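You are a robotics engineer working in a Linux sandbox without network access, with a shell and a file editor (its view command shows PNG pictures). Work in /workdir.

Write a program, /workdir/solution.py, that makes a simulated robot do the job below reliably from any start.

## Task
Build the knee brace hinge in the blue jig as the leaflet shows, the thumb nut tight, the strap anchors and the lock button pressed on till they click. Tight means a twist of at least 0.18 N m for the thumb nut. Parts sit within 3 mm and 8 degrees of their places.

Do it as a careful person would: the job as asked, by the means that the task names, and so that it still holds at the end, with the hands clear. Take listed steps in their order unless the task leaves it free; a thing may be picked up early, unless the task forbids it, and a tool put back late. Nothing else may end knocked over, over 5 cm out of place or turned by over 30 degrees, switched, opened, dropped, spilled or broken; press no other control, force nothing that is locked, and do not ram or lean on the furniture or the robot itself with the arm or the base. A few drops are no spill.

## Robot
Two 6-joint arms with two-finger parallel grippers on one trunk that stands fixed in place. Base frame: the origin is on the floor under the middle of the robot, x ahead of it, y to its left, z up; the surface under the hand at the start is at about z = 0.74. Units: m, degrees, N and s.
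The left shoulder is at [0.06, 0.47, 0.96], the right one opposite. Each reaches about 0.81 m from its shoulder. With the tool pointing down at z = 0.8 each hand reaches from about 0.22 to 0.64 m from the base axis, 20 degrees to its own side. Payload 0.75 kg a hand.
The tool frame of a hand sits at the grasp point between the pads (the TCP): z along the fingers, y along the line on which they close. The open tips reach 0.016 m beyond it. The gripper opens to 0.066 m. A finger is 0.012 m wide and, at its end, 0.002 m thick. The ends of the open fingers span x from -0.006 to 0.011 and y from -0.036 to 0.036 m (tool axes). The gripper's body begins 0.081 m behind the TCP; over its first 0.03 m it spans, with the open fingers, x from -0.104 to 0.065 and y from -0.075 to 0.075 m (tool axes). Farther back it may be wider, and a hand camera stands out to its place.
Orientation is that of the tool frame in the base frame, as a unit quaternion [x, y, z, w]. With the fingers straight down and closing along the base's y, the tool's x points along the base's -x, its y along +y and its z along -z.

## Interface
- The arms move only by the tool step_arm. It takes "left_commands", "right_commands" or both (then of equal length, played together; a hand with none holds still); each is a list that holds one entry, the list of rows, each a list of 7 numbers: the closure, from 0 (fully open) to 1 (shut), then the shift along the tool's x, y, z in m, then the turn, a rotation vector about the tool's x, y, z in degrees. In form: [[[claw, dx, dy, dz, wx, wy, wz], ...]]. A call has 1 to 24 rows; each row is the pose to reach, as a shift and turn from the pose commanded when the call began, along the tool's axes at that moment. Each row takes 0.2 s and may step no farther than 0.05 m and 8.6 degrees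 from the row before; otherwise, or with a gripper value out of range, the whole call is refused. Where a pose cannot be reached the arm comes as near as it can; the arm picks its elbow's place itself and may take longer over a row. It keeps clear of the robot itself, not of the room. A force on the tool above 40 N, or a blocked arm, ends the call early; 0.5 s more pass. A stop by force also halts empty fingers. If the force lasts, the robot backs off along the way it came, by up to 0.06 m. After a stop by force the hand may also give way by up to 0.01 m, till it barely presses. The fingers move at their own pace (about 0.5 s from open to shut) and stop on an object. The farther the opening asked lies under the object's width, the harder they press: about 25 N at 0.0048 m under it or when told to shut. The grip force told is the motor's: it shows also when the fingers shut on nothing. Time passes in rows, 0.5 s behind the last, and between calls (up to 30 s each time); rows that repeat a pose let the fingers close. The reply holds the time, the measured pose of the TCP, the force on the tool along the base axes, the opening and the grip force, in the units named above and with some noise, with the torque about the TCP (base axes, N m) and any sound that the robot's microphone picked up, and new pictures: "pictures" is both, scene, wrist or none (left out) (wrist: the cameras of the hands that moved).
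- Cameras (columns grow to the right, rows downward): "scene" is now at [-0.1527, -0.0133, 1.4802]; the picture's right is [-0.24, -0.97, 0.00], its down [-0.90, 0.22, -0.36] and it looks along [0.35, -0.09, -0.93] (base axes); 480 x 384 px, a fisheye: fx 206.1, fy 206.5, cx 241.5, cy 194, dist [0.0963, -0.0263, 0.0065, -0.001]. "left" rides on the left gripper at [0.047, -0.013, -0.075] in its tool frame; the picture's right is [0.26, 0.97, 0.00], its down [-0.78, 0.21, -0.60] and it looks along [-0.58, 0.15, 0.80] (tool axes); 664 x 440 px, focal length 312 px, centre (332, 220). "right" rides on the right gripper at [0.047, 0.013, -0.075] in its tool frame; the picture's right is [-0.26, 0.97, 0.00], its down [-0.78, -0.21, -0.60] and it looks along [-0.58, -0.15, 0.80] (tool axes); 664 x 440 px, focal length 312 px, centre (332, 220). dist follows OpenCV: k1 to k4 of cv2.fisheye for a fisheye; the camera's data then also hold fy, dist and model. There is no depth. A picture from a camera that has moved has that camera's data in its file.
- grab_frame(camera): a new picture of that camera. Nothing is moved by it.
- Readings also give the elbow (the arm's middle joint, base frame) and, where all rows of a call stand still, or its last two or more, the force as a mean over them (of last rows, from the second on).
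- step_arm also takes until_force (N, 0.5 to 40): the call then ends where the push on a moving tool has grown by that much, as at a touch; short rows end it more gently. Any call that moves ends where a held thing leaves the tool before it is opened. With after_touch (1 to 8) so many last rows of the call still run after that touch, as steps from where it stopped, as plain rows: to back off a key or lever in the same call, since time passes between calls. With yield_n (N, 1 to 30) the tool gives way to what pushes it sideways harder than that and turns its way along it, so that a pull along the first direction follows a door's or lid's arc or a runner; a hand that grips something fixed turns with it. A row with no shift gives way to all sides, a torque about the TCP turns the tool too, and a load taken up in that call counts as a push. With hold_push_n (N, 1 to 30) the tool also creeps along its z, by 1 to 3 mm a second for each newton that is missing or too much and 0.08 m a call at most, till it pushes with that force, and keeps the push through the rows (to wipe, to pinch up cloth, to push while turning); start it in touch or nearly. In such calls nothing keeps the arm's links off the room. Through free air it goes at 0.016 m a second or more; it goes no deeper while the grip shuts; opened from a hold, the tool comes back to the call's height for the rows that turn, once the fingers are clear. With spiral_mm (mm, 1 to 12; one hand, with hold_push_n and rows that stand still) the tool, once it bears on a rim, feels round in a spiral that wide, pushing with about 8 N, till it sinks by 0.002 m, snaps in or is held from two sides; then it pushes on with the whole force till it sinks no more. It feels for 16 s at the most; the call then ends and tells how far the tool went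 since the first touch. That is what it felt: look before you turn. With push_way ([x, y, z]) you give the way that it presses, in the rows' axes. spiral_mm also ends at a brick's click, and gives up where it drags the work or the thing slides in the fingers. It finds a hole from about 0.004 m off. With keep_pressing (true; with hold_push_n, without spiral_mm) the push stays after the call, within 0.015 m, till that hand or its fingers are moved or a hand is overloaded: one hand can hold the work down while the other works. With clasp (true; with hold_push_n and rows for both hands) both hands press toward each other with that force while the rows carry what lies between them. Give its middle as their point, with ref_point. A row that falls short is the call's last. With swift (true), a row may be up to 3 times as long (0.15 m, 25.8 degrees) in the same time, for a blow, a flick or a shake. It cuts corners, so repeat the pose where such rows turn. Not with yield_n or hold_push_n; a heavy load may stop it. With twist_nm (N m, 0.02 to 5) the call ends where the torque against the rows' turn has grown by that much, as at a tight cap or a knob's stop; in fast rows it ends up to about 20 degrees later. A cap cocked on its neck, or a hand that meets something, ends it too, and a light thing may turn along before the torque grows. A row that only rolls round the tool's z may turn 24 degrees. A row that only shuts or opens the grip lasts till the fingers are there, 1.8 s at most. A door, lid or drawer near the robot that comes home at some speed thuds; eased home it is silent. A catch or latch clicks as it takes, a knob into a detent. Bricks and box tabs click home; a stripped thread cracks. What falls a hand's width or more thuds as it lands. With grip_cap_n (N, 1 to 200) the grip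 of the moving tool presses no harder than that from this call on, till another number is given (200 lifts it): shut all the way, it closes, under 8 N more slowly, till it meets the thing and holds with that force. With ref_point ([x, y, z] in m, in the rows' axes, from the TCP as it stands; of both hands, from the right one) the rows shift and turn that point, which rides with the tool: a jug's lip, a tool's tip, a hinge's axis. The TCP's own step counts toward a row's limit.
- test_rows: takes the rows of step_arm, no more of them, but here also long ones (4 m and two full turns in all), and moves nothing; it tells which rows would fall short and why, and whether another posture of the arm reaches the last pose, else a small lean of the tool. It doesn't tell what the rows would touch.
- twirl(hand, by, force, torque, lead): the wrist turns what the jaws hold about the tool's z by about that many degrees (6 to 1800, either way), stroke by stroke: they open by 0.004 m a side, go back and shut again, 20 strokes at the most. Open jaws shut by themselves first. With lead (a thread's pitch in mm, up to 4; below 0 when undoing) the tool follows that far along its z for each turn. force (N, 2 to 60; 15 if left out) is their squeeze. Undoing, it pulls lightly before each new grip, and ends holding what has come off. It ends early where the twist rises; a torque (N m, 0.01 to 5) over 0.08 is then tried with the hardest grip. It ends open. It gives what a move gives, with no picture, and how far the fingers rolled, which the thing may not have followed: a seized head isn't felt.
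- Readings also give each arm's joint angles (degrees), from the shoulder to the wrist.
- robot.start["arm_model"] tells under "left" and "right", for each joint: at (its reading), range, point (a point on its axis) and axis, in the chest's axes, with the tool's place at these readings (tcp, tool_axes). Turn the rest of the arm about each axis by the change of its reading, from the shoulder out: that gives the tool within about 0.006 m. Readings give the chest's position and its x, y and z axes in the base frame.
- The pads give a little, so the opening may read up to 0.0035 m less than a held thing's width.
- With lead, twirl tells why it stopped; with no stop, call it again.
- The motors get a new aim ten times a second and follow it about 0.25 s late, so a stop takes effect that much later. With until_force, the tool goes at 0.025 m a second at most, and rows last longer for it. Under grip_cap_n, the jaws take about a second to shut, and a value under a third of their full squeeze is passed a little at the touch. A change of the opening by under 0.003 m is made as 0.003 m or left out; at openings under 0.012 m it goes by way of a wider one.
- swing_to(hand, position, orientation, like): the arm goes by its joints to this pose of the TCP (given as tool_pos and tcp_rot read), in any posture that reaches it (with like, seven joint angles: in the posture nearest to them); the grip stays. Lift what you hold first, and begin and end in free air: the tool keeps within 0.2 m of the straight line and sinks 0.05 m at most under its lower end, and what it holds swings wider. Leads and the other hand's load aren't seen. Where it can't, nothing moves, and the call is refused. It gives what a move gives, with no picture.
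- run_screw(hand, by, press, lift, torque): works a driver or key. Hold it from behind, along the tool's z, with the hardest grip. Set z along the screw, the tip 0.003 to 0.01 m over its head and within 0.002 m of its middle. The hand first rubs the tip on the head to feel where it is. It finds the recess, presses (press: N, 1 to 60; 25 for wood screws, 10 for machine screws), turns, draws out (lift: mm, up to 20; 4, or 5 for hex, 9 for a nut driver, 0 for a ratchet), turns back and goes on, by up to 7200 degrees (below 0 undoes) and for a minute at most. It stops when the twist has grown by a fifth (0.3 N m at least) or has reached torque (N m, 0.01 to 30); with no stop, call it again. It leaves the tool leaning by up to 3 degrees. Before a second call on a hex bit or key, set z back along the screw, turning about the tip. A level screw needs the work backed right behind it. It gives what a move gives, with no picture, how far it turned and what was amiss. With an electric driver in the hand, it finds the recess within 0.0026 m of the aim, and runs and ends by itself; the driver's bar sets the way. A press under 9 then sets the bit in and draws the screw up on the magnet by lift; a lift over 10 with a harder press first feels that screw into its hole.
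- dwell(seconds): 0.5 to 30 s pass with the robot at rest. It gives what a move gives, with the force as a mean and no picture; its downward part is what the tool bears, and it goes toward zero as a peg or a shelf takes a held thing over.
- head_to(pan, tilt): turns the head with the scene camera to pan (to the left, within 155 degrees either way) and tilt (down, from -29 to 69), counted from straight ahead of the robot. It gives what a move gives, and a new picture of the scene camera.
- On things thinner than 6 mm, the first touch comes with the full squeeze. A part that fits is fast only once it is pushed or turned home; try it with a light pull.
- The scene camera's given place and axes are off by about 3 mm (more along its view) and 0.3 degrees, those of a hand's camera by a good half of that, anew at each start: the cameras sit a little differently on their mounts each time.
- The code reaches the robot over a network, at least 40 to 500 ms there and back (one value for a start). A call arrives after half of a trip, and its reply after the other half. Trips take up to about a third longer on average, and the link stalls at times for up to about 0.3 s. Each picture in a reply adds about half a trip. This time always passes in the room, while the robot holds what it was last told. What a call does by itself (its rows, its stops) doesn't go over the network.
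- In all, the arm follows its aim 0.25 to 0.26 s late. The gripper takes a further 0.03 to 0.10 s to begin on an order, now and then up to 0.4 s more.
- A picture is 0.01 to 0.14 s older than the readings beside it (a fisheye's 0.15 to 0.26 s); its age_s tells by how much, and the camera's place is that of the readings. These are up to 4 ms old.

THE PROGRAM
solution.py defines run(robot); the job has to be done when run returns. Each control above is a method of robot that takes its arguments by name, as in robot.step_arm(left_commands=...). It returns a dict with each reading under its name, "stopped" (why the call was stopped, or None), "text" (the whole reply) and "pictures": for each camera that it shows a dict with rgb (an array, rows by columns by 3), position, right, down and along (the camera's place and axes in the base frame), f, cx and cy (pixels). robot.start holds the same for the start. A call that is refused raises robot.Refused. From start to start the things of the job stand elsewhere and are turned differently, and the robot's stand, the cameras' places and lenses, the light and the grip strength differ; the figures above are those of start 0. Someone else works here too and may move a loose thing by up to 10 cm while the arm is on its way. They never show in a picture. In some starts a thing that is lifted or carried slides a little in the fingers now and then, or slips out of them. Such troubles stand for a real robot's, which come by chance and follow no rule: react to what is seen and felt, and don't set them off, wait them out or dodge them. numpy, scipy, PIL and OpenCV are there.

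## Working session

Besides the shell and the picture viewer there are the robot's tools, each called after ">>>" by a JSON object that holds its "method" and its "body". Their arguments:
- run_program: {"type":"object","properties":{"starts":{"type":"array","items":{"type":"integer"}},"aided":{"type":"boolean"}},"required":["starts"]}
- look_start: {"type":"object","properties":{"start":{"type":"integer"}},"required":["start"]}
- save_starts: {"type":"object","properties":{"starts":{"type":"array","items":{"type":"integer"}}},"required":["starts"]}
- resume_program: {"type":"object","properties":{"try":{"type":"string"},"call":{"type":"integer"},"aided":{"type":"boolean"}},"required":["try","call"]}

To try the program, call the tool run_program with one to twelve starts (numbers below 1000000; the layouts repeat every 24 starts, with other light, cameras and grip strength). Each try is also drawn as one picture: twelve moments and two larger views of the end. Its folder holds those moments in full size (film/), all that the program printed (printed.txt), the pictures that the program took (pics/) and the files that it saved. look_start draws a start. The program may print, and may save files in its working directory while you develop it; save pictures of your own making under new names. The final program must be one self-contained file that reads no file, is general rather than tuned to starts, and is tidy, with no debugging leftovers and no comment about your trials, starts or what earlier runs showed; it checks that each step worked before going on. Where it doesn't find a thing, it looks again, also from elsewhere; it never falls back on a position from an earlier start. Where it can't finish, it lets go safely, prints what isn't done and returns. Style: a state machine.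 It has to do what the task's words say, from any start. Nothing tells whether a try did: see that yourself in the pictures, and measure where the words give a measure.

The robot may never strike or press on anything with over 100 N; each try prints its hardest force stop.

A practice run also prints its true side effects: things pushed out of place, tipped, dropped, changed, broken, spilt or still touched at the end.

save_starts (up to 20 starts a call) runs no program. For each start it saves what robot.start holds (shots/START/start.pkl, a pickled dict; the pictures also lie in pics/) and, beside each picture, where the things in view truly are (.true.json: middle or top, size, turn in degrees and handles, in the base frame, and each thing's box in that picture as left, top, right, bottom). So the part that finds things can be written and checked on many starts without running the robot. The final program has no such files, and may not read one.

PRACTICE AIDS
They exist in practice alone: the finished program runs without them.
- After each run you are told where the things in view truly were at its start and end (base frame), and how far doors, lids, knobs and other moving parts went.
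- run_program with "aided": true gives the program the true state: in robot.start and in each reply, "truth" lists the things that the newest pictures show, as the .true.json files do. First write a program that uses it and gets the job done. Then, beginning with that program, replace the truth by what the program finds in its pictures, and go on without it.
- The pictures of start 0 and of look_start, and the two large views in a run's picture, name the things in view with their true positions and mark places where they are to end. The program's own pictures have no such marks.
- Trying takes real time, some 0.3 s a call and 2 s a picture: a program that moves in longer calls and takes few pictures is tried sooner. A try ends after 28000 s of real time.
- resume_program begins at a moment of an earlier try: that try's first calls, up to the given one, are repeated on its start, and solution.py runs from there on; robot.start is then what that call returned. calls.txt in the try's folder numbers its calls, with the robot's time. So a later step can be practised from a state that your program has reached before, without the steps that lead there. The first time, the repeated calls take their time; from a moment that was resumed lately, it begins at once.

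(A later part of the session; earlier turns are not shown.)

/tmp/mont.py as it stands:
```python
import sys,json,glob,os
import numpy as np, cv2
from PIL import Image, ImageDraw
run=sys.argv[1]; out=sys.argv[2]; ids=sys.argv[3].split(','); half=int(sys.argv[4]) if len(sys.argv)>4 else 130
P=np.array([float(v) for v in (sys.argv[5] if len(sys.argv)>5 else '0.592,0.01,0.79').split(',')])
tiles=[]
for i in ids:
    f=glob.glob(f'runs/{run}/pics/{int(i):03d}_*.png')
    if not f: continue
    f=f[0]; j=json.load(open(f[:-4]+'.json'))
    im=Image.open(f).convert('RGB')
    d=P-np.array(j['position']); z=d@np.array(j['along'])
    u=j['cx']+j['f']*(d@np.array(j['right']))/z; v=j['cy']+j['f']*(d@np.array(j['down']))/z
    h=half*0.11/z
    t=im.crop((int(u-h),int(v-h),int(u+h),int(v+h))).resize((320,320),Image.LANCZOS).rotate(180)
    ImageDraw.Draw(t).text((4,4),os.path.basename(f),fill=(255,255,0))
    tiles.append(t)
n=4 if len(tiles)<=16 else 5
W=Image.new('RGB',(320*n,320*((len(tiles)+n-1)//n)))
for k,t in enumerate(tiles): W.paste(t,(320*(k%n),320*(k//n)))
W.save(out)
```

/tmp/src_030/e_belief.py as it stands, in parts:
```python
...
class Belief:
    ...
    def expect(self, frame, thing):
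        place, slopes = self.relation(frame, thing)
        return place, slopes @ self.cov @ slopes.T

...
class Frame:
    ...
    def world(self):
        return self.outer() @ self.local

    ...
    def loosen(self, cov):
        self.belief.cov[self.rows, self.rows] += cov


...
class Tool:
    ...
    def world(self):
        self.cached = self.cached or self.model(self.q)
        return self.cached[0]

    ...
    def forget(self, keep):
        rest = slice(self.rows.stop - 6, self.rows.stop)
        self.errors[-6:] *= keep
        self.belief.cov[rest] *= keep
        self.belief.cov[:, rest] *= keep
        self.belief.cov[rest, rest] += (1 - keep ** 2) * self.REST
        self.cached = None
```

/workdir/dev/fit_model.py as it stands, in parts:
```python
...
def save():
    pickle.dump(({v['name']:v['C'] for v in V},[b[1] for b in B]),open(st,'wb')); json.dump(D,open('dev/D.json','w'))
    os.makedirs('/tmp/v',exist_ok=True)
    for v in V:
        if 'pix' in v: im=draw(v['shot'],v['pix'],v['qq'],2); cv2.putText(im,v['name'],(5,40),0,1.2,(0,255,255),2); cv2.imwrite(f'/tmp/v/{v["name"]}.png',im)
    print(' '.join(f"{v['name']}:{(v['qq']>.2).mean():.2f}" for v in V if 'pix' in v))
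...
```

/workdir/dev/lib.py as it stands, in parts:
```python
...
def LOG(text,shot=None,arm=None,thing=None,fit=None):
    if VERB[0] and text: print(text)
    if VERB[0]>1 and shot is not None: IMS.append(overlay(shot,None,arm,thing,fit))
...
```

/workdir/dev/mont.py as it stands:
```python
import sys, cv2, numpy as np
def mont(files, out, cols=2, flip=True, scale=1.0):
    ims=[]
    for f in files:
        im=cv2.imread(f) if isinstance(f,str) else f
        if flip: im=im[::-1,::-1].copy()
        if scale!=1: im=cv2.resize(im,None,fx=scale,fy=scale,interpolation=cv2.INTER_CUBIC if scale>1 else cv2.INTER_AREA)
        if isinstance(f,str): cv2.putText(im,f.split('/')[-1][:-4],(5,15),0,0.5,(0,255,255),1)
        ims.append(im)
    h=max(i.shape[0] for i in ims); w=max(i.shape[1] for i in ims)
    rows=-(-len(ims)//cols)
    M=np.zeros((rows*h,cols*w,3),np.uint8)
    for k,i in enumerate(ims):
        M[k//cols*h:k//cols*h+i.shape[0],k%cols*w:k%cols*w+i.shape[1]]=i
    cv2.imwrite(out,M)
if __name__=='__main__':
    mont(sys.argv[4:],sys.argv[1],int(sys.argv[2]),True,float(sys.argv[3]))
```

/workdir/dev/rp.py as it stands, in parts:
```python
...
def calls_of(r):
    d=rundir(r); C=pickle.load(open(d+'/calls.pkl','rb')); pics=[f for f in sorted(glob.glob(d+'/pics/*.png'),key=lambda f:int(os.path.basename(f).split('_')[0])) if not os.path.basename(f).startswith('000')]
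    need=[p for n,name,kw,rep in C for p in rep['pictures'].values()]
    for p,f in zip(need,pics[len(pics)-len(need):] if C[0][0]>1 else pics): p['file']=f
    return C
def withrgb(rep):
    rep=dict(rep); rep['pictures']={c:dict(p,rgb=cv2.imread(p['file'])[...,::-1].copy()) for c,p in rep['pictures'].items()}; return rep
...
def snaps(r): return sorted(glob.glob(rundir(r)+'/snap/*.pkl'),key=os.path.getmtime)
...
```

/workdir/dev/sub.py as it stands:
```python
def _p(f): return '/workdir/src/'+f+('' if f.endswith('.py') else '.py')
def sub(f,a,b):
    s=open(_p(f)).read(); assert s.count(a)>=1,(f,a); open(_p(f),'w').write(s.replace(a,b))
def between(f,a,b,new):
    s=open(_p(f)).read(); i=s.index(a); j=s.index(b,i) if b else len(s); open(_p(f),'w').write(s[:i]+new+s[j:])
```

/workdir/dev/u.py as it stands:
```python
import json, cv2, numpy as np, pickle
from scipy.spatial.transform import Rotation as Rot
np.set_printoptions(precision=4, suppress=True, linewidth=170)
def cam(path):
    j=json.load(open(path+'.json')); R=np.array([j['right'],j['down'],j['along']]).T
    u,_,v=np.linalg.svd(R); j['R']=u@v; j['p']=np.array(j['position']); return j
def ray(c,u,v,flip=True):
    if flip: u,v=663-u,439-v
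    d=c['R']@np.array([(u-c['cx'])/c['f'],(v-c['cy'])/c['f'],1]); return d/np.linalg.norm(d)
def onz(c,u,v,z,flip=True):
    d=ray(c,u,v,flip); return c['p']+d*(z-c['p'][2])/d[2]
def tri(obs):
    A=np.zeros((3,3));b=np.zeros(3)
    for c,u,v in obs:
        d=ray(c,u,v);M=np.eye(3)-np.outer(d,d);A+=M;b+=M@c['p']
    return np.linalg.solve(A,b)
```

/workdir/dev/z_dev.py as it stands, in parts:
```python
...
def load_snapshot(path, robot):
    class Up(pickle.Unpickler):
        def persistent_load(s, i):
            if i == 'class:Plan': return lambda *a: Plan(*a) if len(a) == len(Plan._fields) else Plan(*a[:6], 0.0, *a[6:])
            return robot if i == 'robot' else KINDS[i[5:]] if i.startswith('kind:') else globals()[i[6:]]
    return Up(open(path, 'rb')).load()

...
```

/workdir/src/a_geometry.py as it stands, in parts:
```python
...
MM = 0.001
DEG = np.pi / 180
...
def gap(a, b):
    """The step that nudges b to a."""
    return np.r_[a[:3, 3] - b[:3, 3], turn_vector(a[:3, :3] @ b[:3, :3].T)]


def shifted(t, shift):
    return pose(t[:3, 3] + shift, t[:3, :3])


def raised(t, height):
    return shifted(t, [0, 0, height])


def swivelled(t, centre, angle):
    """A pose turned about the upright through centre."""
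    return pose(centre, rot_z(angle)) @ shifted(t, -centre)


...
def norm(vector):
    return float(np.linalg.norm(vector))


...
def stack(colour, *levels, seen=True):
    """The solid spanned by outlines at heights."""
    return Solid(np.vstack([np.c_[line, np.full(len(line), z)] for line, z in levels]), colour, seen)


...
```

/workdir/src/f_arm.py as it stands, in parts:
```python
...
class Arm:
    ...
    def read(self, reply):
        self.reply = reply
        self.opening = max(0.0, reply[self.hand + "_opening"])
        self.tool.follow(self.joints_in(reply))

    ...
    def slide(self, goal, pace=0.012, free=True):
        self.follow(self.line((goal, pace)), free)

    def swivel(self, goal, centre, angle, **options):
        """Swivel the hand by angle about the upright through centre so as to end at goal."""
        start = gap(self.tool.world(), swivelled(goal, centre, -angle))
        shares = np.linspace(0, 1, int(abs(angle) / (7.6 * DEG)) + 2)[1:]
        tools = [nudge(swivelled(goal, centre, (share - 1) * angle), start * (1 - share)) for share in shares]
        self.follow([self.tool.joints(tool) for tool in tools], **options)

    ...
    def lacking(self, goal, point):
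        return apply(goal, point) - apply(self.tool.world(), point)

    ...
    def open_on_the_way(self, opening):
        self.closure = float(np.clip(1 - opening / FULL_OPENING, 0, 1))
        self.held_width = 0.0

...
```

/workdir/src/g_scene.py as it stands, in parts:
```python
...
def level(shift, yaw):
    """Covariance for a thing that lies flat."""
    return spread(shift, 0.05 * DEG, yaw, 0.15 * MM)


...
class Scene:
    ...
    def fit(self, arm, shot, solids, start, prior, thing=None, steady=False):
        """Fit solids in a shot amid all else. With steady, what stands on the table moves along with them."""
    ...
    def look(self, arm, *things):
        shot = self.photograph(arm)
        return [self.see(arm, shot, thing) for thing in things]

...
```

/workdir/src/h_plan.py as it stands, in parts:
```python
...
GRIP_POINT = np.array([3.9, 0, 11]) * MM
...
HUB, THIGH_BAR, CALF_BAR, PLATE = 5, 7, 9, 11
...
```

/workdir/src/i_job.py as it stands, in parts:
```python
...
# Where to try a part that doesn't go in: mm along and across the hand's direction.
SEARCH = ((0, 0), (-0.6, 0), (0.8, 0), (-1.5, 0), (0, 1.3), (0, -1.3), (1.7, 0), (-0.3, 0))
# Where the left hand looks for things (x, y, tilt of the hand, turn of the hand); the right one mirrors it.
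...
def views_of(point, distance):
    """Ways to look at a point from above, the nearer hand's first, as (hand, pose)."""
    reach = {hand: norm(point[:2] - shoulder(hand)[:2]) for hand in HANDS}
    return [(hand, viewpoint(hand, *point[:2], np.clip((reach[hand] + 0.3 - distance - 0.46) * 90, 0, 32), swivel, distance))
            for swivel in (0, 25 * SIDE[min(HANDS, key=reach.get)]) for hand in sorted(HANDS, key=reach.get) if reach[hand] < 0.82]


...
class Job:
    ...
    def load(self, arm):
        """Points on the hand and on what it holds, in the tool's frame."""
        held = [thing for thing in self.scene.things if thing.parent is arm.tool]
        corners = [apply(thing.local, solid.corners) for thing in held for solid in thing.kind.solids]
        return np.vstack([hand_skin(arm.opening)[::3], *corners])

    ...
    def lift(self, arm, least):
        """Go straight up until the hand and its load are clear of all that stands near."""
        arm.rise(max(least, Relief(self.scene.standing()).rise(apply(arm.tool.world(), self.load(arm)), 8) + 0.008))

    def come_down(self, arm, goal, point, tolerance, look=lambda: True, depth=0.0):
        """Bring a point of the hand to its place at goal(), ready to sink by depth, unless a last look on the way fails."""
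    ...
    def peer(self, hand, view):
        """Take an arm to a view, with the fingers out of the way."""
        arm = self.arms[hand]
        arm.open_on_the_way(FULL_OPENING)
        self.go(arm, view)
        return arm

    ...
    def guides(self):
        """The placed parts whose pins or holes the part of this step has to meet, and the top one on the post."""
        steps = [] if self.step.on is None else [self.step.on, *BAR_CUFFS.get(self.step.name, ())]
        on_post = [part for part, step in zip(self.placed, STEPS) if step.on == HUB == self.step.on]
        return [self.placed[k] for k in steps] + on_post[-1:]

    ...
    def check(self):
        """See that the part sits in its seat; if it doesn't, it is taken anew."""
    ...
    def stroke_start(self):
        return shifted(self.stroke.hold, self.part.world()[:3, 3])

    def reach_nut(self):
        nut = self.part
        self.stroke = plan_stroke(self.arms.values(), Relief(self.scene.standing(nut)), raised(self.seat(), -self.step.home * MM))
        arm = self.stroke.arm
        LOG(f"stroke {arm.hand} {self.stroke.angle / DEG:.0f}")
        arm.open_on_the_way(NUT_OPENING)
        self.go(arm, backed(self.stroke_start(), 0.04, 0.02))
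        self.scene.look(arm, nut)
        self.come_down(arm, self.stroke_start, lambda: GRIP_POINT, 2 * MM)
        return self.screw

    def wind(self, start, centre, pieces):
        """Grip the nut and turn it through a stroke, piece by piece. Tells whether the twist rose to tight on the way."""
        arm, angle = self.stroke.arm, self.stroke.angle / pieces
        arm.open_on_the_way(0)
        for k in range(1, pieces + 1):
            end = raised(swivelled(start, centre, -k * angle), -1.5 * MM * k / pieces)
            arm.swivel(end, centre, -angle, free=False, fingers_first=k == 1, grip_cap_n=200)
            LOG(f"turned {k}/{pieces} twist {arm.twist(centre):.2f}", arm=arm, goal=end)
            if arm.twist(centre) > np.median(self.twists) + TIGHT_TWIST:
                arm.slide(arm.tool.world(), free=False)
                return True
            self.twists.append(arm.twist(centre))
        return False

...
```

```bash
cd /workdir; cat > /tmp/e1.py <<'E'
exec(open('dev/sub.py').read())
sub('i_job','''        return shifted(self.stroke.hold, self.part.world()[:3, 3])

''','''        return shifted(self.stroke.hold, self.part.world()[:3, 3])

    def lined_up(self):
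        lack = self.stroke.arm.lacking(self.stroke_start(), GRIP_POINT)
        return norm(lack[:2]) < 3.2 * MM and abs(lack[2]) < 2.2 * MM

''')
sub('i_job','''        self.come_down(arm, self.stroke_start, lambda: GRIP_POINT, 2 * MM)
        return self.screw
''','''        arm.slide(self.stroke_start())
        LOG("at nut", arm=arm, goal=self.stroke_start())
        return self.line_up

    def line_up(self):
        """Swing the open fingers to where a stroke begins: making up a miss with the nut in the grip would unseat the stack."""
        arm, angle = self.stroke.arm, self.stroke.angle / 2
        for _ in range(3):
            centre, start = self.part.world()[:3, 3], self.stroke_start()
            arm.swivel(swivelled(start, centre, -angle), centre, -angle)
            arm.swivel(start, centre, angle)
            self.scene.look(arm, self.part)
            LOG("lined up", arm=arm, goal=self.stroke_start())
            if self.lined_up():
                break
        return self.screw
''')
sub('i_job','''        """Grip the nut and turn it through a stroke, piece by piece. Tells whether the twist rose to tight on the way."""
        arm, angle = self.stroke.arm, self.stroke.angle / pieces
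        arm.open_on_the_way(0)
        for k in range(1, pieces + 1):
            end = raised(swivelled(start, centre, -k * angle), -1.5 * MM * k / pieces)
''','''        """Grip the nut and turn it through a stroke, piece by piece and never upward. Tells whether the twist rose to tight."""
        arm, angle = self.stroke.arm, self.stroke.angle / pieces
        low = arm.lacking(start, GRIP_POINT)[2]
        arm.open_on_the_way(0)
        for k in range(1, pieces + 1):
            end = raised(swivelled(start, centre, -k * angle), -max(low, 1.5 * MM * k / pieces))
''')
sub('i_job','''            return self.screw
        self.lift(arm, 0.03)
        for part in self.placed:
            part.loosen(level(0.4 * MM, 0.5 * DEG))
        return self.next_step if self.stops >= 2 else self.give_up if worn_out else self.check
''','''            return self.screw if self.lined_up() else self.line_up
        straight = self.pins_seen(arm)
        self.lift(arm, 0.03)
        for part in self.placed:
            part.loosen(level(0.4 * MM, 0.5 * DEG))
        if self.stops < 2:
            return self.give_up if worn_out else self.check
        return self.next_step if straight else self.check_plate

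    def pins_seen(self, arm):
        """The stop pins show that the plate has not gone round with the nut."""
        return any(self.scene.look(arm, *self.placed[PLATE + 1:]))

    def check_plate(self):
        if any(self.pins_seen(self.peer(hand, view)) for hand, view in views_of(self.part.world()[:3, 3], 0.22)):
            return self.next_step
        del self.placed[PLATE:]
        return self.give_up
''')
E
python3 /tmp/e1.py; grep -n "PLATE" src/*.py | head -4; ls runs/027_start18/snap | grep screw | tail -3; grep -n "class Pk" -B22 dev/z_dev.py | head -50; cat dev/lib.py
```

```text
src/h_plan.py:244:HUB, THIGH_BAR, CALF_BAR, PLATE = 5, 7, 9, 11
src/h_plan.py:254:    Step("green pin", PLATE, *PIN_HOLES["green pin"], 28.1, 25, 0.5, 0.2, 2, 12),
src/h_plan.py:255:    Step("red pin", PLATE, *PIN_HOLES["red pin"], 28.1, 25, 0.5, 0.2, 2, 12),
src/i_job.py:250:            return part.name == "nut" and not self.scene.look(arm, self.placed[PLATE])[0]
595_screw.pkl
603_screw.pkl
612_screw.pkl
3-# ======== DEV ONLY
4-import pickle, io, os, time, traceback
5-DEV = dict(calls=[], n=0, shot=None, im=None, t=0.0, cpu=time.process_time(), out=None)
6-np.set_printoptions(suppress=True, linewidth=200)
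7-
8-def say(text):
9-    if DEV['out'] is None: DEV['out'] = open('log.txt', 'w')
10-    DEV['out'].write(f"[{DEV['n']:3d} {DEV['t']:6.1f}] {text}\n"); DEV['out'].flush()
11-
12-class Recorder:
13-    def __init__(s, robot): s.robot = robot; s.start = robot.start; s.Refused = robot.Refused
14-    def __getattr__(s, name):
15-        def call(**kw):
16-            reply = getattr(s.robot, name)(**kw); DEV['n'] += 1; DEV['t'] = reply.get('t', DEV['t'])
17-            if reply.get('truth'): DEV['truth'] = reply['truth']
18-            slim = dict(reply); slim['pictures'] = {c: {k: v for k, v in p.items() if k != 'rgb'} for c, p in reply.get('pictures', {}).items()}
19-            DEV['calls'].append((DEV['n'], name, kw, slim))
20-            extra = [l for l in reply['text'].split('\n') if l and not l.startswith(('t:', 'left', 'right', 'chest', 'head pan', 'truth', 'pictures', 'stops so far')) and name != 'grab_frame']
21-            if extra or reply.get('stopped'): say(f"    ! {name} {reply.get('stopped')} {extra}"[:400])
22-            return reply
23-        return call
24-
25:class Pk(pickle.Pickler):
import sys,glob,os,time; sys.path.insert(0,'/workdir/dev')
from u import *
from mont import mont
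VERB=[0]; IMS=[]
def overlay(shot,sc,arm,thing,fit,scale=1):
    im=cv2.resize(np.clip(shot.image[...,::-1]*215,0,255).astype(np.uint8),None,fx=scale,fy=scale,interpolation=cv2.INTER_CUBIC)
    th=[(thing.kind.solids,fit.place)]+[(s,inverse(arm.camera.local)@p) for s,p in arm.fingers()]+[([prism('table',oblong(3000,3000),900,910,False)],np.eye(4))]
    e=Sketch(shot,th).edges(3)
    for p in shot.project(apply(fit.place,e.point)): cv2.circle(im,tuple(np.rint(((p+.5)*scale-.5)*16).astype(int)),10,(0,0,255),-1,cv2.LINE_AA,4)
    return im
def LOG(text,shot=None,arm=None,thing=None,fit=None):
    if VERB[0] and text: print(text)
    if VERB[0]>1 and shot is not None: IMS.append(overlay(shot,None,arm,thing,fit))
for f in sorted(glob.glob('/workdir/src/[a-y]_*.py')): exec(compile(open(f).read(),f,'exec'))
class Fake:
    def __init__(s,start): s.start=start
def truth(s):
    out=[]
    for f in glob.glob(f'/workdir/shots/{s}/pics/*.true.json'):
        for t in json.load(open(f))['things']:
            if not any(t['name']==o['name'] and norm(np.subtract(t['centre'],o['centre']))<.005 for o in out): out.append(t)
    return out
```

```bash
cd /workdir; cat > /tmp/t1.py <<'E'
import sys
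exec(open('/workdir/dev/rp.py').read().split("if __name__")[0])
os.makedirs('/tmp/t1',exist_ok=True); os.chdir('/tmp/t1')
r=sys.argv[1]; foreign=sys.argv[2:]
L=[]
def LOG(text,shot=None,arm=None,thing=None,fit=None,**k):
    if fit is not None: L.append(text.strip()[5:]+' d%.1f'%(norm(gap(fit.place,thing.belief.expect(arm.camera,thing)[0])[:3])/MM))
fs=[f for f in snaps(r) if f.endswith('screw.pkl')]
if not fs: sys.exit()
C={c[0]:c for c in calls_of(r)}
class R:
    start=None; Refused=Exception
    def grab_frame(s,camera): return s.rep
for f in (fs[-1:]*len(foreign) or fs[-1:]):
    rob=R(); job,state,n=load_snapshot(f,rob); rob.rep=withrgb(C[n][3]); arm=job.stroke.arm; name=''
    if foreign:
        name=foreign.pop(0); p=rob.rep['pictures'][arm.hand]; j=json.load(open(f'/workdir/runs/{name}.json'))
        p['rgb']=cv2.imread(f'/workdir/runs/{name}.png')[...,::-1].copy(); p.update(f=j['f'],cx=j['cx'],cy=j['cy']); arm.whites=[]
        arm.tool.forget(0.0); job.scene.look(arm,job.part)
    L.clear(); t=time.process_time(); print(r,name,job.pins_seen(arm),L,'%.1f s'%(time.process_time()-t))
E
nproc; for r in $(ls runs | grep "^02[67]_"); do echo $r; done | xargs -P 6 -I{} sh -c 'OMP_NUM_THREADS=1 python3 /tmp/t1.py {} 2>&1 | tail -1'; python3 /tmp/t1.py 027_start18 030_start42/pics/{621,625,604}_left 030_start22/pics/524_left 030_start40/pics/569_left 030_start20/pics/627_left; python3 /tmp/t1.py 027_start11 030_start20/pics/{627,631}_left
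```

```text
2
026_start1  True ['jig 0.61 n19 tries 1 d0.3', 'green pin 0.76 n37 d2.2', 'red pin 0.85 n42 d0.7'] 0.1 s
026_start5  True ['jig 0.65 n19 tries 1 d0.5', 'green pin 0.65 n32 d1.6', 'red pin 0.83 n43 d0.5'] 0.6 s
026_start3  True ['jig 0.60 n17 tries 1 d0.3', 'green pin 0.61 n32 d1.0', 'red pin 0.80 n41 d0.5'] 0.6 s
026_start4  True ['jig 0.81 n17 tries 1 d0.5', 'green pin 0.60 n30 d1.1', 'red pin 0.78 n38 d0.9'] 0.6 s
026_start2  True ['jig 0.66 n22 tries 1 d0.5', 'green pin 0.64 n34 d1.2', 'red pin 0.81 n38 d0.9'] 0.6 s
026_start0  True ['jig 0.77 n23 tries 1 d0.6', 'green pin 0.67 n32 d2.2', 'red pin 0.85 n42 d0.4'] 0.7 s
026_start8  True ['jig 0.52 n19 tries 1 d0.4', 'green pin 0.71 n28 d1.3', 'red pin 0.77 n39 d0.3'] 0.1 s
026_start6  True ['jig 0.76 n10 tries 1 d0.2', 'green pin 0.65 n31 d1.2', 'red pin 0.59 n29 d0.3'] 1.1 s
027_start10  True ['jig 0.70 n23 tries 1 d0.5', 'green pin 0.71 n35 d2.0', 'red pin 0.66 n33 d0.4'] 0.7 s
027_start11  True ['jig 0.65 n46 tries 1 d0.0', 'green pin 0.63 n32 d2.1', 'red pin 0.68 n34 d2.2'] 1.3 s
027_start12  True ['jig 0.69 n20 tries 1 d0.5', 'green pin 0.61 n33 d1.2', 'red pin 0.79 n40 d0.5'] 0.7 s
027_start15  True ['jig 0.64 n23 tries 1 d0.1', 'green pin 0.79 n38 d1.5', 'red pin 0.85 n43 d0.2'] 0.1 s
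027_start16  True ['jig 0.88 n22 tries 1 d0.1', 'green pin 0.80 n39 d2.6', 'red pin 0.82 n41 d0.6'] 0.1 s
027_start13  True ['jig 0.51 n15 tries 1 d0.3', 'green pin 0.70 n30 d2.1', 'red pin 0.67 n33 d0.7'] 1.2 s
027_start18  True ['jig 0.68 n20 tries 1 d0.4', 'green pin 0.64 n33 d1.8', 'red pin 0.81 n41 d0.5'] 0.7 s
027_start19  True ['jig 0.66 n22 tries 1 d0.3', 'green pin 0.68 n32 d1.7', 'red pin 0.81 n40 d1.4'] 0.7 s
027_start9  True ['jig 0.60 n25 tries 1 d0.2', 'green pin 0.77 n38 d2.1', 'red pin 0.86 n40 d0.9'] 0.1 s
027_start7  True ['jig 0.77 n13 tries 1 d0.4', 'green pin 0.60 n31 d1.2', 'red pin 0.61 n31 d0.4'] 1.1 s
027_start18 030_start42/pics/621_left False ['jig 0.70 n18 tries 1 d1.2', 'green pin 0.29 n16 d6.2', 'red pin 0.13 n6 d3.9'] 0.7 s
027_start18 030_start42/pics/625_left False ['jig 0.68 n19 tries 1 d1.0', 'green pin 0.29 n16 d6.1', 'red pin 0.05 n3 d4.2'] 0.7 s
027_start18 030_start42/pics/604_left False ['jig 0.68 n19 tries 1 d1.2', 'green pin 0.31 n16 d6.0', 'red pin 0.10 n5 d3.8'] 0.7 s
027_start18 030_start22/pics/524_left True ['jig 0.79 n29 tries 1 d0.5', 'green pin 0.71 n34 d0.5', 'red pin 0.77 n36 d0.6'] 0.2 s
027_start18 030_start40/pics/569_left True ['jig 0.55 n15 tries 7 d4.4', 'green pin 0.64 n23 d4.3', 'red pin 0.78 n35 d2.0'] 1.0 s
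027_start18 030_start20/pics/627_left False ['jig 0.14 n5 tries 7 d3.1', 'green pin 0.30 n18 d8.3', 'red pin 0.12 n6 d3.9'] 1.0 s
027_start11 030_start20/pics/627_left False ['jig 0.30 n20 tries 7 d3.1', 'green pin 0.38 n16 d7.2', 'red pin 0.00 n0 d0.0'] 1.4 s
027_start11 030_start20/pics/631_left False ['jig 0.32 n25 tries 7 d1.5', 'green pin 0.28 n14 d7.0', 'red pin 0.00 n0 d0.0'] 1.0 s
```

```bash
cd /workdir; for s in 43 31 41 23 38; do python3 - $s <<'E'
import sys,json,glob,os,numpy as np
run='030_start'+sys.argv[1]
fs=sorted(glob.glob(f'runs/{run}/pics/*.png'),key=lambda f:int(os.path.basename(f).split('_')[0]))
J=[json.load(open(f[:-4]+'.json')) for f in fs]; P=np.array([j['position'] for j in J])
k=next(k for k in range(len(fs)-8) if np.linalg.norm(P[k:k+8]-P[k+2],axis=1).max()<0.012)
e=next(i for i in range(k+3,len(fs)) if np.linalg.norm(P[i]-P[k+2])>0.015)
print(run,'pics',len(fs),'before',k,'strokes',e-k,'after',len(fs)-e, os.path.basename(fs[e]))
if sys.argv[1]=='43': print(' '.join(f"{os.path.basename(f)[:-4].replace('_left','L').replace('_right','R')}({p[0]*100:.0f},{p[1]*100:.0f},{p[2]*100:.0f})" for f,p in zip(fs[e:],P[e:])))
E
done
```

```text
030_start43 pics 315 before 160 strokes 36 after 119 812_right.png
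812R(55,-44,88) 814R(58,-42,83) 822R(39,-6,86) 824R(40,-3,84) 829R(40,-4,83) 835L(50,13,86) 837L(48,11,81) 845L(49,8,86) 847L(51,7,84) 853L(52,7,83) 856L(48,7,85) 858L(52,7,84) 861L(51,7,84) 867L(52,7,83) 870L(48,7,86) 873L(52,7,84) 879L(52,7,83) 882L(49,7,85) 884L(51,7,84) 894L(51,7,84) 901L(51,7,83) 904L(48,7,86) 906L(52,7,84) 911L(52,7,83) 914L(49,7,86) 916L(52,6,84) 922L(52,7,83) 925L(49,7,85) 927L(52,7,84) 937L(52,7,83) 940L(49,7,85) 942L(52,7,84) 950L(52,7,84) 957L(52,7,83) 961L(50,13,83) 963L(48,11,81) 972L(48,10,80) 976L(50,14,86) 978L(48,11,81) 987L(49,7,86) 989L(52,7,84) 995L(52,7,83) 998L(49,7,85) 1000L(52,7,84) 1006L(52,7,83) 1009L(49,7,86) 1011L(52,7,84) 1014L(52,7,84) 1019L(52,7,83) 1022L(49,7,85) 1024L(51,7,84) 1034L(51,7,84) 1039L(52,7,83) 1042L(49,7,85) 1044L(51,7,84) 1050L(52,7,83) 1054L(49,7,85) 1056L(52,7,84) 1064L(52,7,83) 1067L(49,7,85) 1069L(52,7,84) 1074L(52,7,83) 1077L(49,7,85) 1079L(52,7,84) 1084L(52,7,83) 1088L(49,13,83) 1090L(48,11,81) 1096L(48,10,80) 1100L(50,14,86) 1102L(48,11,81) 1115L(49,7,85) 1117L(52,7,84) 1123L(52,7,83) 1126L(49,7,85) 1128L(52,7,84) 1137L(52,7,84) 1142L(52,7,83) 1145L(48,7,85) 1147L(52,7,84) 1152L(52,7,83) 1155L(49,7,85) 1157L(51,7,84) 1166L(51,7,82) 1170L(48,7,86) 1172L(51,11,88) 1182L(52,11,86) 1184L(54,39,86) 1186L(57,41,82) 1194L(49,11,87) 1196L(53,12,86) 1202L(52,12,84) 1206L(48,12,88) 1208L(52,16,89) 1216L(53,16,88) 1218L(47,39,88) 1220L(50,38,84) 1227L(50,20,90) 1229L(53,21,88) 1235L(53,20,86) 1239L(49,21,89) 1241L(52,24,90) 1252L(54,24,89) 1254R(51,-29,86) 1256R(55,-29,82) 1263R(48,-7,88) 1265R(51,-7,86) 1273R(51,-7,86) 1279R(51,-7,84) 1283R(47,-7,88) 1285R(51,-12,89) 1295R(52,-12,87) 1297R(48,-45,88) 1299R(51,-44,84) 1306R(50,-15,90) 1308R(53,-15,89) 1316R(53,-15,86) 1320R(49,-15,90) 1322R(52,-19,90) 1332R(53,-19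,89)
030_start31 pics 201 before 120 strokes 32 after 49 665_right.png
030_start41 pics 194 before 112 strokes 36 after 46 647_right.png
030_start23 pics 191 before 112 strokes 32 after 47 658_right.png
030_start38 pics 216 before 129 strokes 32 after 55 695_right.png
```

```bash
cd /workdir; python3 - <<'E'
import glob,os,numpy as np
from PIL import Image, ImageDraw
T=[]
for i in (837,845,847,853,861,867,879,901,989,995,1006,1019,1117,1123,1157,1166):
    f=glob.glob(f'runs/030_start43/pics/{i}_*.png')[0]
    t=Image.open(f).convert('RGB').crop((222,0,442,220)).resize((330,330),Image.LANCZOS).rotate(180)
    ImageDraw.Draw(t).text((4,4),str(i),fill=(255,255,0)); T.append(np.array(t))
Image.fromarray(np.vstack([np.hstack(T[i:i+4]) for i in range(0,16,4)])).save('/tmp/m1.png')
E
sed -n 236,259p src/h_plan.py
```

```text
# ---------------------------------------------------------------- the leaflet

# A part's seat (mm): x and y in the frame of the part of step `on` (None: the jig), and z over the table.
# gate: how high above its seat it first meets a pin or a hole. within: how well it has to be in line there.
# short: how far short of that to aim, since a soft arm slides away from the robot on what it touches.
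# askew: by how many degrees the part may lean and still go on.
# fall: from how far above its seat it may be left to slide down. home: how much lower it is then screwed or pressed.
Step = namedtuple("Step", "name on x y z gate within short askew fall home", defaults=[0])
HUB, THIGH_BAR, CALF_BAR, PLATE = 5, 7, 9, 11
STEPS = [Step("cuff", None, 0, y, top, 9, 0.9, 0.3, 2, 4) for y, top in NESTS] + [
    Step("pad", None, 0, 0, 12.2, 16.3, 0.9, 0, 2, 11),
    Step("hub", None, 0, 0, 22.2, 33.4, 0.8, 0, 2, 3),
    Step("washer", HUB, 0, 0, 28, 40, 0.55, 1.2, 8, 16),
    Step("thigh bar", HUB, 0, 0, 31, 37, 0.55, 0.4, 2, 8),
    Step("washer", HUB, 0, 0, 35, 33, 0.55, 1.2, 8, 16),
    Step("calf bar", HUB, 0, 0, 38, 30, 0.55, 1.2, 2, 8),
    Step("washer", HUB, 0, 0, 42, 26, 0.55, 1.2, 8, 16),
    Step("plate", HUB, 0, 0, 45, 23, 0.55, 0, 2, 6),
    Step("green pin", PLATE, *PIN_HOLES["green pin"], 28.1, 25, 0.5, 0.2, 2, 12),
    Step("red pin", PLATE, *PIN_HOLES["red pin"], 28.1, 25, 0.5, 0.2, 2, 12),
    Step("nut", HUB, 0, 0, 60.3, 7.7, 0.5, 0.6, 2, 2, 7.3),
    Step("button", THIGH_BAR, 0, 55, 33, 7, 0.7, 0.5, 2, 2, 2),
] + [Step("anchor", k, 0, 0, top + 14, 8, 0.7, 0.7, 2, 2, 2) for k, (_, top) in enumerate(NESTS)]
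BAR_CUFFS = {"thigh bar": (0, 1), "calf bar": (2, 3)}
```

View /tmp/m1.png

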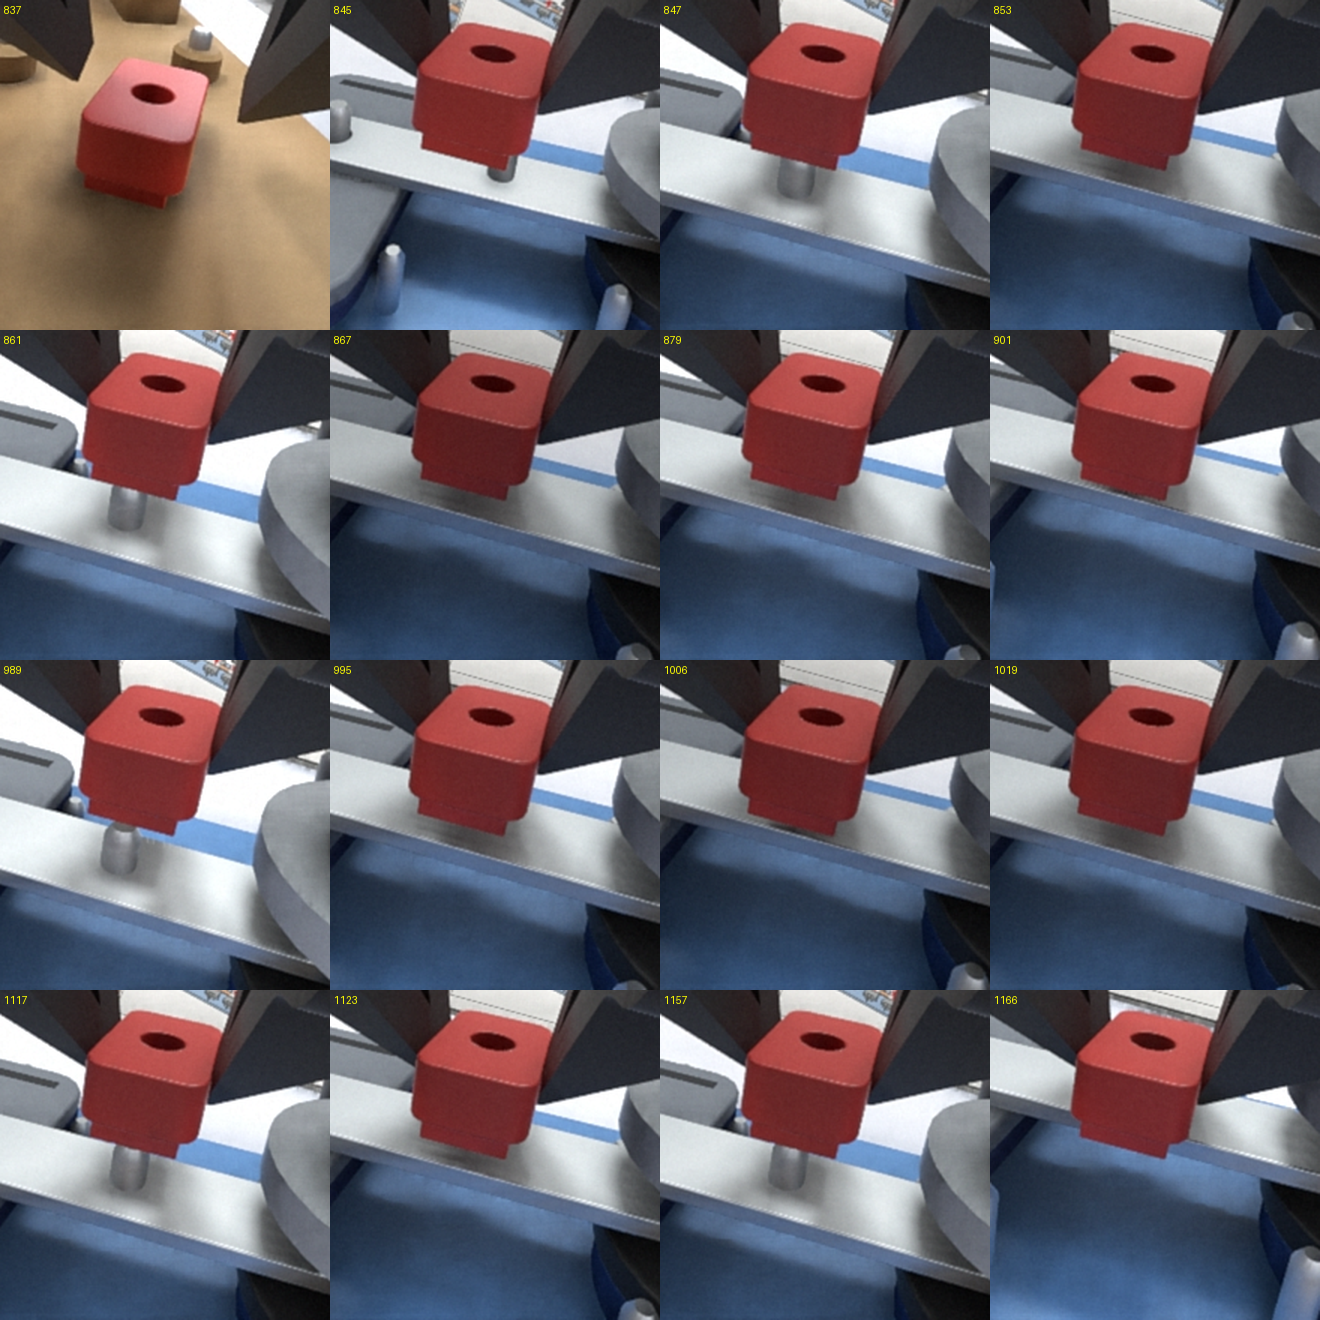

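```bash
cd /workdir; python3 - <<'E'
import glob,os,json,numpy as np
def P(i):
    j=json.load(open(glob.glob(f'runs/030_start43/pics/{i}_*.json')[0])); 
    R=np.array([j['right'],j['down'],j['along']]).T
    return (np.array(j['position'])+R@np.array([0,-0.03,0.1]))*1e3
for rnd in ((847,853),(861,867),(873,879),(894,901),(906,911),(916,922),(927,937),(950,957),(989,995),(1000,1006),(1014,1019),(1034,1039),(1044,1050),(1056,1064),(1069,1074),(1079,1084),(1117,1123),(1137,1142),(1147,1152),(1157,1166)):
    print(rnd,(P(rnd[0])-P(1166)).round(1),(P(rnd[1])-P(1166)).round(1))
E
for r in runs/026_* runs/027_*; do awk '/plan button/{p=1} /plan anchor/{p=0} p&&/entered/{printf "%s | ", $0}' $r/log.txt | sed 's/\[[0-9 ]* [0-9.]*\]  *entered//g; s/tilt [0-9.]*://g; s/\] \[[^|]*|/] |/g' | tr -s ' ' | cut -c1-250 | sed "s|^|${r:5}|"; echo; done | grep .
```

```text
(847, 853) [ 0.9 -2.  18.4] [ 3.5 -0.4  8.5]
(861, 867) [ 1.3 -3.7 19.7] [ 3.5 -0.4  8.4]
(873, 879) [ 3.2 -3.1 19.7] [ 4.  -0.7  8.3]
(894, 901) [ 0.8 -2.5 19.5] [0.6 0.3 6.5]
(906, 911) [ 1.8 -1.3 17.9] [2.7 1.  8.3]
(916, 922) [ 1.8 -5.1 19.5] [ 3.6 -2.5  8.3]
(927, 937) [ 4.5 -2.9 19.9] [ 5.7 -1.   8.3]
(950, 957) [ 2.9 -0.3 15.7] [ 2.9 -0.3  8.2]
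(989, 995) [ 3.1 -4.5 21.3] [ 4.5 -1.   8.4]
(1000, 1006) [ 1.4 -3.  17.8] [ 2.1 -0.1  7.1]
(1014, 1019) [ 2.9 -0.7 16.3] [ 5.  -1.   8.6]
(1034, 1039) [-0.5 -1.7 16.1] [ 4.3 -0.4  8.6]
(1044, 1050) [ 1.2 -1.4 20.1] [4.1 1.1 8.5]
(1056, 1064) [ 2.7 -3.  19. ] [ 4.9 -1.3  8.3]
(1069, 1074) [ 4.5 -2.8 17.9] [ 6.9 -1.4  8.6]
(1079, 1084) [ 3.6 -3.1 21.2] [ 5.2 -0.9  8.5]
(1117, 1123) [ 0.8 -3.7 19.3] [ 2.6 -0.4  7.6]
(1137, 1142) [ 1.3 -2.2 18.3] [ 1.9 -0.   7.2]
(1147, 1152) [ 3.1 -1.9 18.5] [ 4.3 -0.6  7.6]
(1157, 1166) [ 1.1 -3.5 19.4] [0. 0. 0.]
026_start0 0 at 0.8 miss [ 1.1 -0.1 0.8] | 
026_start1 0 at 3.1 miss [ 0.9 -0.4 3.1] | 0 at 0.4 miss [0.2 0.4 0.4] | 
026_start2 0 at -0.4 miss [ 0.3 0. -0.4] | 
026_start3 0 at 5.1 miss [ 1.2 -1.1 5.1] | 0 at 5.8 miss [ 1.5 -1.6 5.8] | 0 at -0.3 miss [ 1.8 -0.5 -0.3] | 
026_start4 0 at -0.4 miss [ 0.5 0.2 -0.4] | 
026_start5 0 at -0.0 miss [ 0.4 0.3 -0. ] | 
026_start6 0 at -0.3 miss [ 0.3 -0.5 -0.3] | 
026_start8 0 at 7.3 miss [1.1 2. 7.3] | 0 at 7.2 miss [1. 0.7 7.2] | 0 at 7.1 miss [ 2.6 -1.2 7.1] | 0 at 7.0 miss [ 1.1 -0.1 7. ] | 0 at 7.1 miss [ 2.3 -0.5 7.1] | 0 at 7.3 miss [1.4 0.4 7.3] | 0 at 10.7 miss [ 0.7 0.9 10.7] | 0 at 6.8 miss [ 2.4 -0.6 6.8] | 
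027_start10 0 at -0.1 miss [-0.3 -0.3 -0.1] | 0 at 0.7 miss [0.2 0.2 0.7] | 
027_start11 0 at 0.5 miss [0.1 0.5 0.5] | 1 at 5.0 miss [-0.3 -0.4 4.4] | 1 at 0.1 miss [-0.8 0.2 -0.4] | 
027_start12 0 at 0.5 miss [-0.1 -0.6 0.5] | 0 at 0.2 miss [0.4 0.4 0.2] | 
027_start13 0 at 0.1 miss [-1.4 0.1 0.1] | 0 at -0.3 miss [ 0.8 0. -0.3] | 
027_start15 0 at 1.2 miss [-2.3 0.1 1.2] | 0 at -0.0 miss [-0.2 0.1 -0. ] | 
027_start16 0 at -0.2 miss [ 0.2 0.2 -0.2] | 0 at -0.2 miss [ 0.3 0.7 -0.2] | 
027_start18 0 at 0.8 miss [-0.6 -0.3 0.8] | 0 at 0.8 miss [0.4 0. 0.8] | 
027_start19 0 at 0.2 miss [-0.2 0.4 0.2] | 0 at -0.2 miss [ 0. 0.4 -0.2] | 
027_start7 0 at -0.2 miss [-0. -1. -0.2] | 0 at -0.4 miss [ 0.6 0.2 -0.4] | 
027_start9 0 at 0.3 miss [0.9 0.3 0.3] | 0 at -0.2 miss [ 0.4 0.5 -0.2] | 
```

```bash
cd /workdir; python3 - <<'E'
exec(open('dev/sub.py').read())
sub('i_job','(0, 1.3), (0, -1.3), (1.7, 0), (-0.3, 0))','(0, 1.3), (0, -1.3), (-2.5, 0), (1.7, 0), (-0.3, 0))')
E
ls runs | sed 's/.*start//' | sort -n | uniq | tr '\n' ' '; echo; (time timeout 500 python3 dev/fake.py 5 0.01 > /tmp/fake.out 2>&1); tail -3 /tmp/fake.out; grep -n "reach_nut" -A14 /tmp/fake.out /tmp/fake/log.txt 2>/dev/null | cut -c1-170 | head -30; sed -n 1,60p dev/fake.py
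```

```text
0 1 2 3 4 5 6 7 8 9 10 11 12 13 14 15 16 17 18 19 20 21 22 23 31 33 38 39 40 41 42 43 
The hinge is built.
t 893.1999999999994 calls 482 upsets 8
"""fake.py start [chance of a stop] : dry run of the state logic on an ideal robot, without pictures"""
exec(open('/workdir/dev/lib.py').read())
exec(open('/workdir/dev/z_dev.py').read().replace("def run(robot)","def dev_run(robot)"))
s=int(sys.argv[1]); P=float(sys.argv[2]) if len(sys.argv)>2 else 0; rng=np.random.default_rng(s)
FX=pickle.load(open('/workdir/dev/fixtures.pkl','rb'))
NM={'padded cuff':'cuff','round knee pad':'pad','hinge hub':'hub','thumb nut':'nut','lock button':'button','strap anchor':'anchor'}
class Ideal:
    class Refused(Exception): pass
    def __init__(s,start):
        s.start=start; s.t=0; s.state={k:v for k,v in start.items() if k.startswith(('left','right'))}; s.cmd={}; s.turned=0
        s.q={h:joints_for(h,pose(start[h+'_tool_pos'],Rotation.from_quat(start[h+'_tcp_rot']).as_matrix())) for h in HANDS}
    def settle(s,h):
        qc=joints_for(h,s.cmd[h]); v=Slack(h); c=qc+v.terms(qc,np.zeros(6))@v.values; band=(v.terms(qc,-np.ones(6))-v.terms(qc,np.zeros(6)))@v.values
        s.q[h]=np.clip(s.q[h],c-band,c+band); q=s.q[h]/DEG
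        if q[4]<8 or abs(q[3])>172 or abs(q[5])>172 or q[1]>81.5 or q[2]<12: say(f'!!!! posture {h} {q.round()}')
    def reply(s,**k):
        for h in HANDS:
            T=forward(h,s.q[h])[0]; s.state.update({h+'_tool_pos':T[:3,3].tolist(),h+'_tcp_rot':Rotation.from_matrix(T[:3,:3]).as_quat().tolist(),h+'_joint angles':np.insert((s.q[h]-JOINT_ZERO)/DEG,2,0).tolist()})
        return dict(s.state,t=s.t,text=k.get('text',''),stopped=k.get('stopped'),pictures={})
    def swing_to(s,hand,position,orientation,like):
        s.cmd[hand]=pose(position,Rotation.from_quat(orientation).as_matrix()); s.settle(hand); return s.reply()
    def step_arm(s,**kw):
        h='left' if 'left_commands' in kw else 'right'; rows=np.array(kw[h+'_commands'][0]); base=s.cmd[h]; assert 1<=len(rows)<=24
        prev=np.eye(4)
        for r in rows:
            T=pose(r[1:4],turn(r[4:]*DEG)); g=gap(T,prev); assert norm(g[:3])<=.05 and norm(g[3:])<=8.6*DEG and 0<=r[0]<=1; prev=T
            s.cmd[h]=base@T; s.settle(h)
        if 'hold_push_n' in kw:
            s.cmd[h]=s.cmd[h]@pose(np.array(kw['push_way'])*(creep_length(len(rows)) if kw['hold_push_n']<10 else .002)); s.settle(h)
        s.t+=.5+.2*len(rows); op=(1-rows[-1,0])*FULL_OPENING
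        if rows[-1,0]==1: op=s.state[h+'_opening'] if s.state[h+'_opening']==0 else .035 if job.state in('screw',) else job.plan.width-.001
        s.state[h+'_opening']=op; s.state[h+'_ft_torque']=[0,0,0]; s.state[h+'_force']=[0,0,0]
        if job.state=='screw' and rows[-1,0]==1:
            if job.height()>-.0072: job.part.local=raised(job.part.local,-.0003)
            else: s.state[h+'_ft_torque']=[0,0,.6]
        if rng.random()<P:
            s.cmd[h]=forward(h,s.q[h])[0]
            if rng.random()<.5 and rows[-1,0]==1: s.state[h+'_opening']=0.
            return s.reply(stopped='fake stop')
        return s.reply(text='click' if kw.get('hold_push_n',0)>10 else '')
def look(sc,arm,*things): return [True]*len(things)
def stock(sc,arm,shot,wanted,floor=0):
    for t in sc.things: t.lost=False
class Sh: anchored=True
Scene.look=look; Scene.photograph=lambda *a:Sh(); Scene.take_stock=stock
os.makedirs('/tmp/fk',exist_ok=True); d=pickle.load(open(f'/workdir/shots/{s}/start.pkl','rb')); T=truth(s); os.chdir('/tmp/fk'); DEV['tmax']=1e9
job=Job(Recorder(Ideal(d))); sc=job.scene; c=np.eye(6)*1e-6
_LOG=LOG
def LOG(text,job=None,state=None,**k):
    if job is not None: job.state=state.__name__; say(f'== {state.__name__} step {len(job.placed)}')
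    else: _LOG(text,**k)
job.state='start'
for h,a in job.arms.items(): a.swing(resting_pose(h))
sc.jig=sc.add('jig',None,FX[s][0],c,c); sc.tray=sc.add('tray',None,FX[s][1],c,c)
for n,*at in TRAY_PLACES: sc.add(n,sc.tray,pose(np.array(at)*MM),c,c)
for t in T:
    if t['name'] in NM:
        Q=pose([*t['centre'][:2],.74],rot_z((t['yaw']+90)*DEG)); sc.add(NM[t['name']],None,Q@pose([-.0075*(t['name']=='hinge hub'),0,0]),c,c)
for k,n in enumerate(job.missing()): sc.add(n,None,pose([.56+.07*(k//2),.53*(-1 if n in('nut','button') or k%2 else 1),.74]),c,c)
job.run(job.survey); print('t',DEV['t'],'calls',DEV['n'],'upsets',job.upsets)
real	0m16.604s
user	0m18.799s
sys	0m0.169s
```

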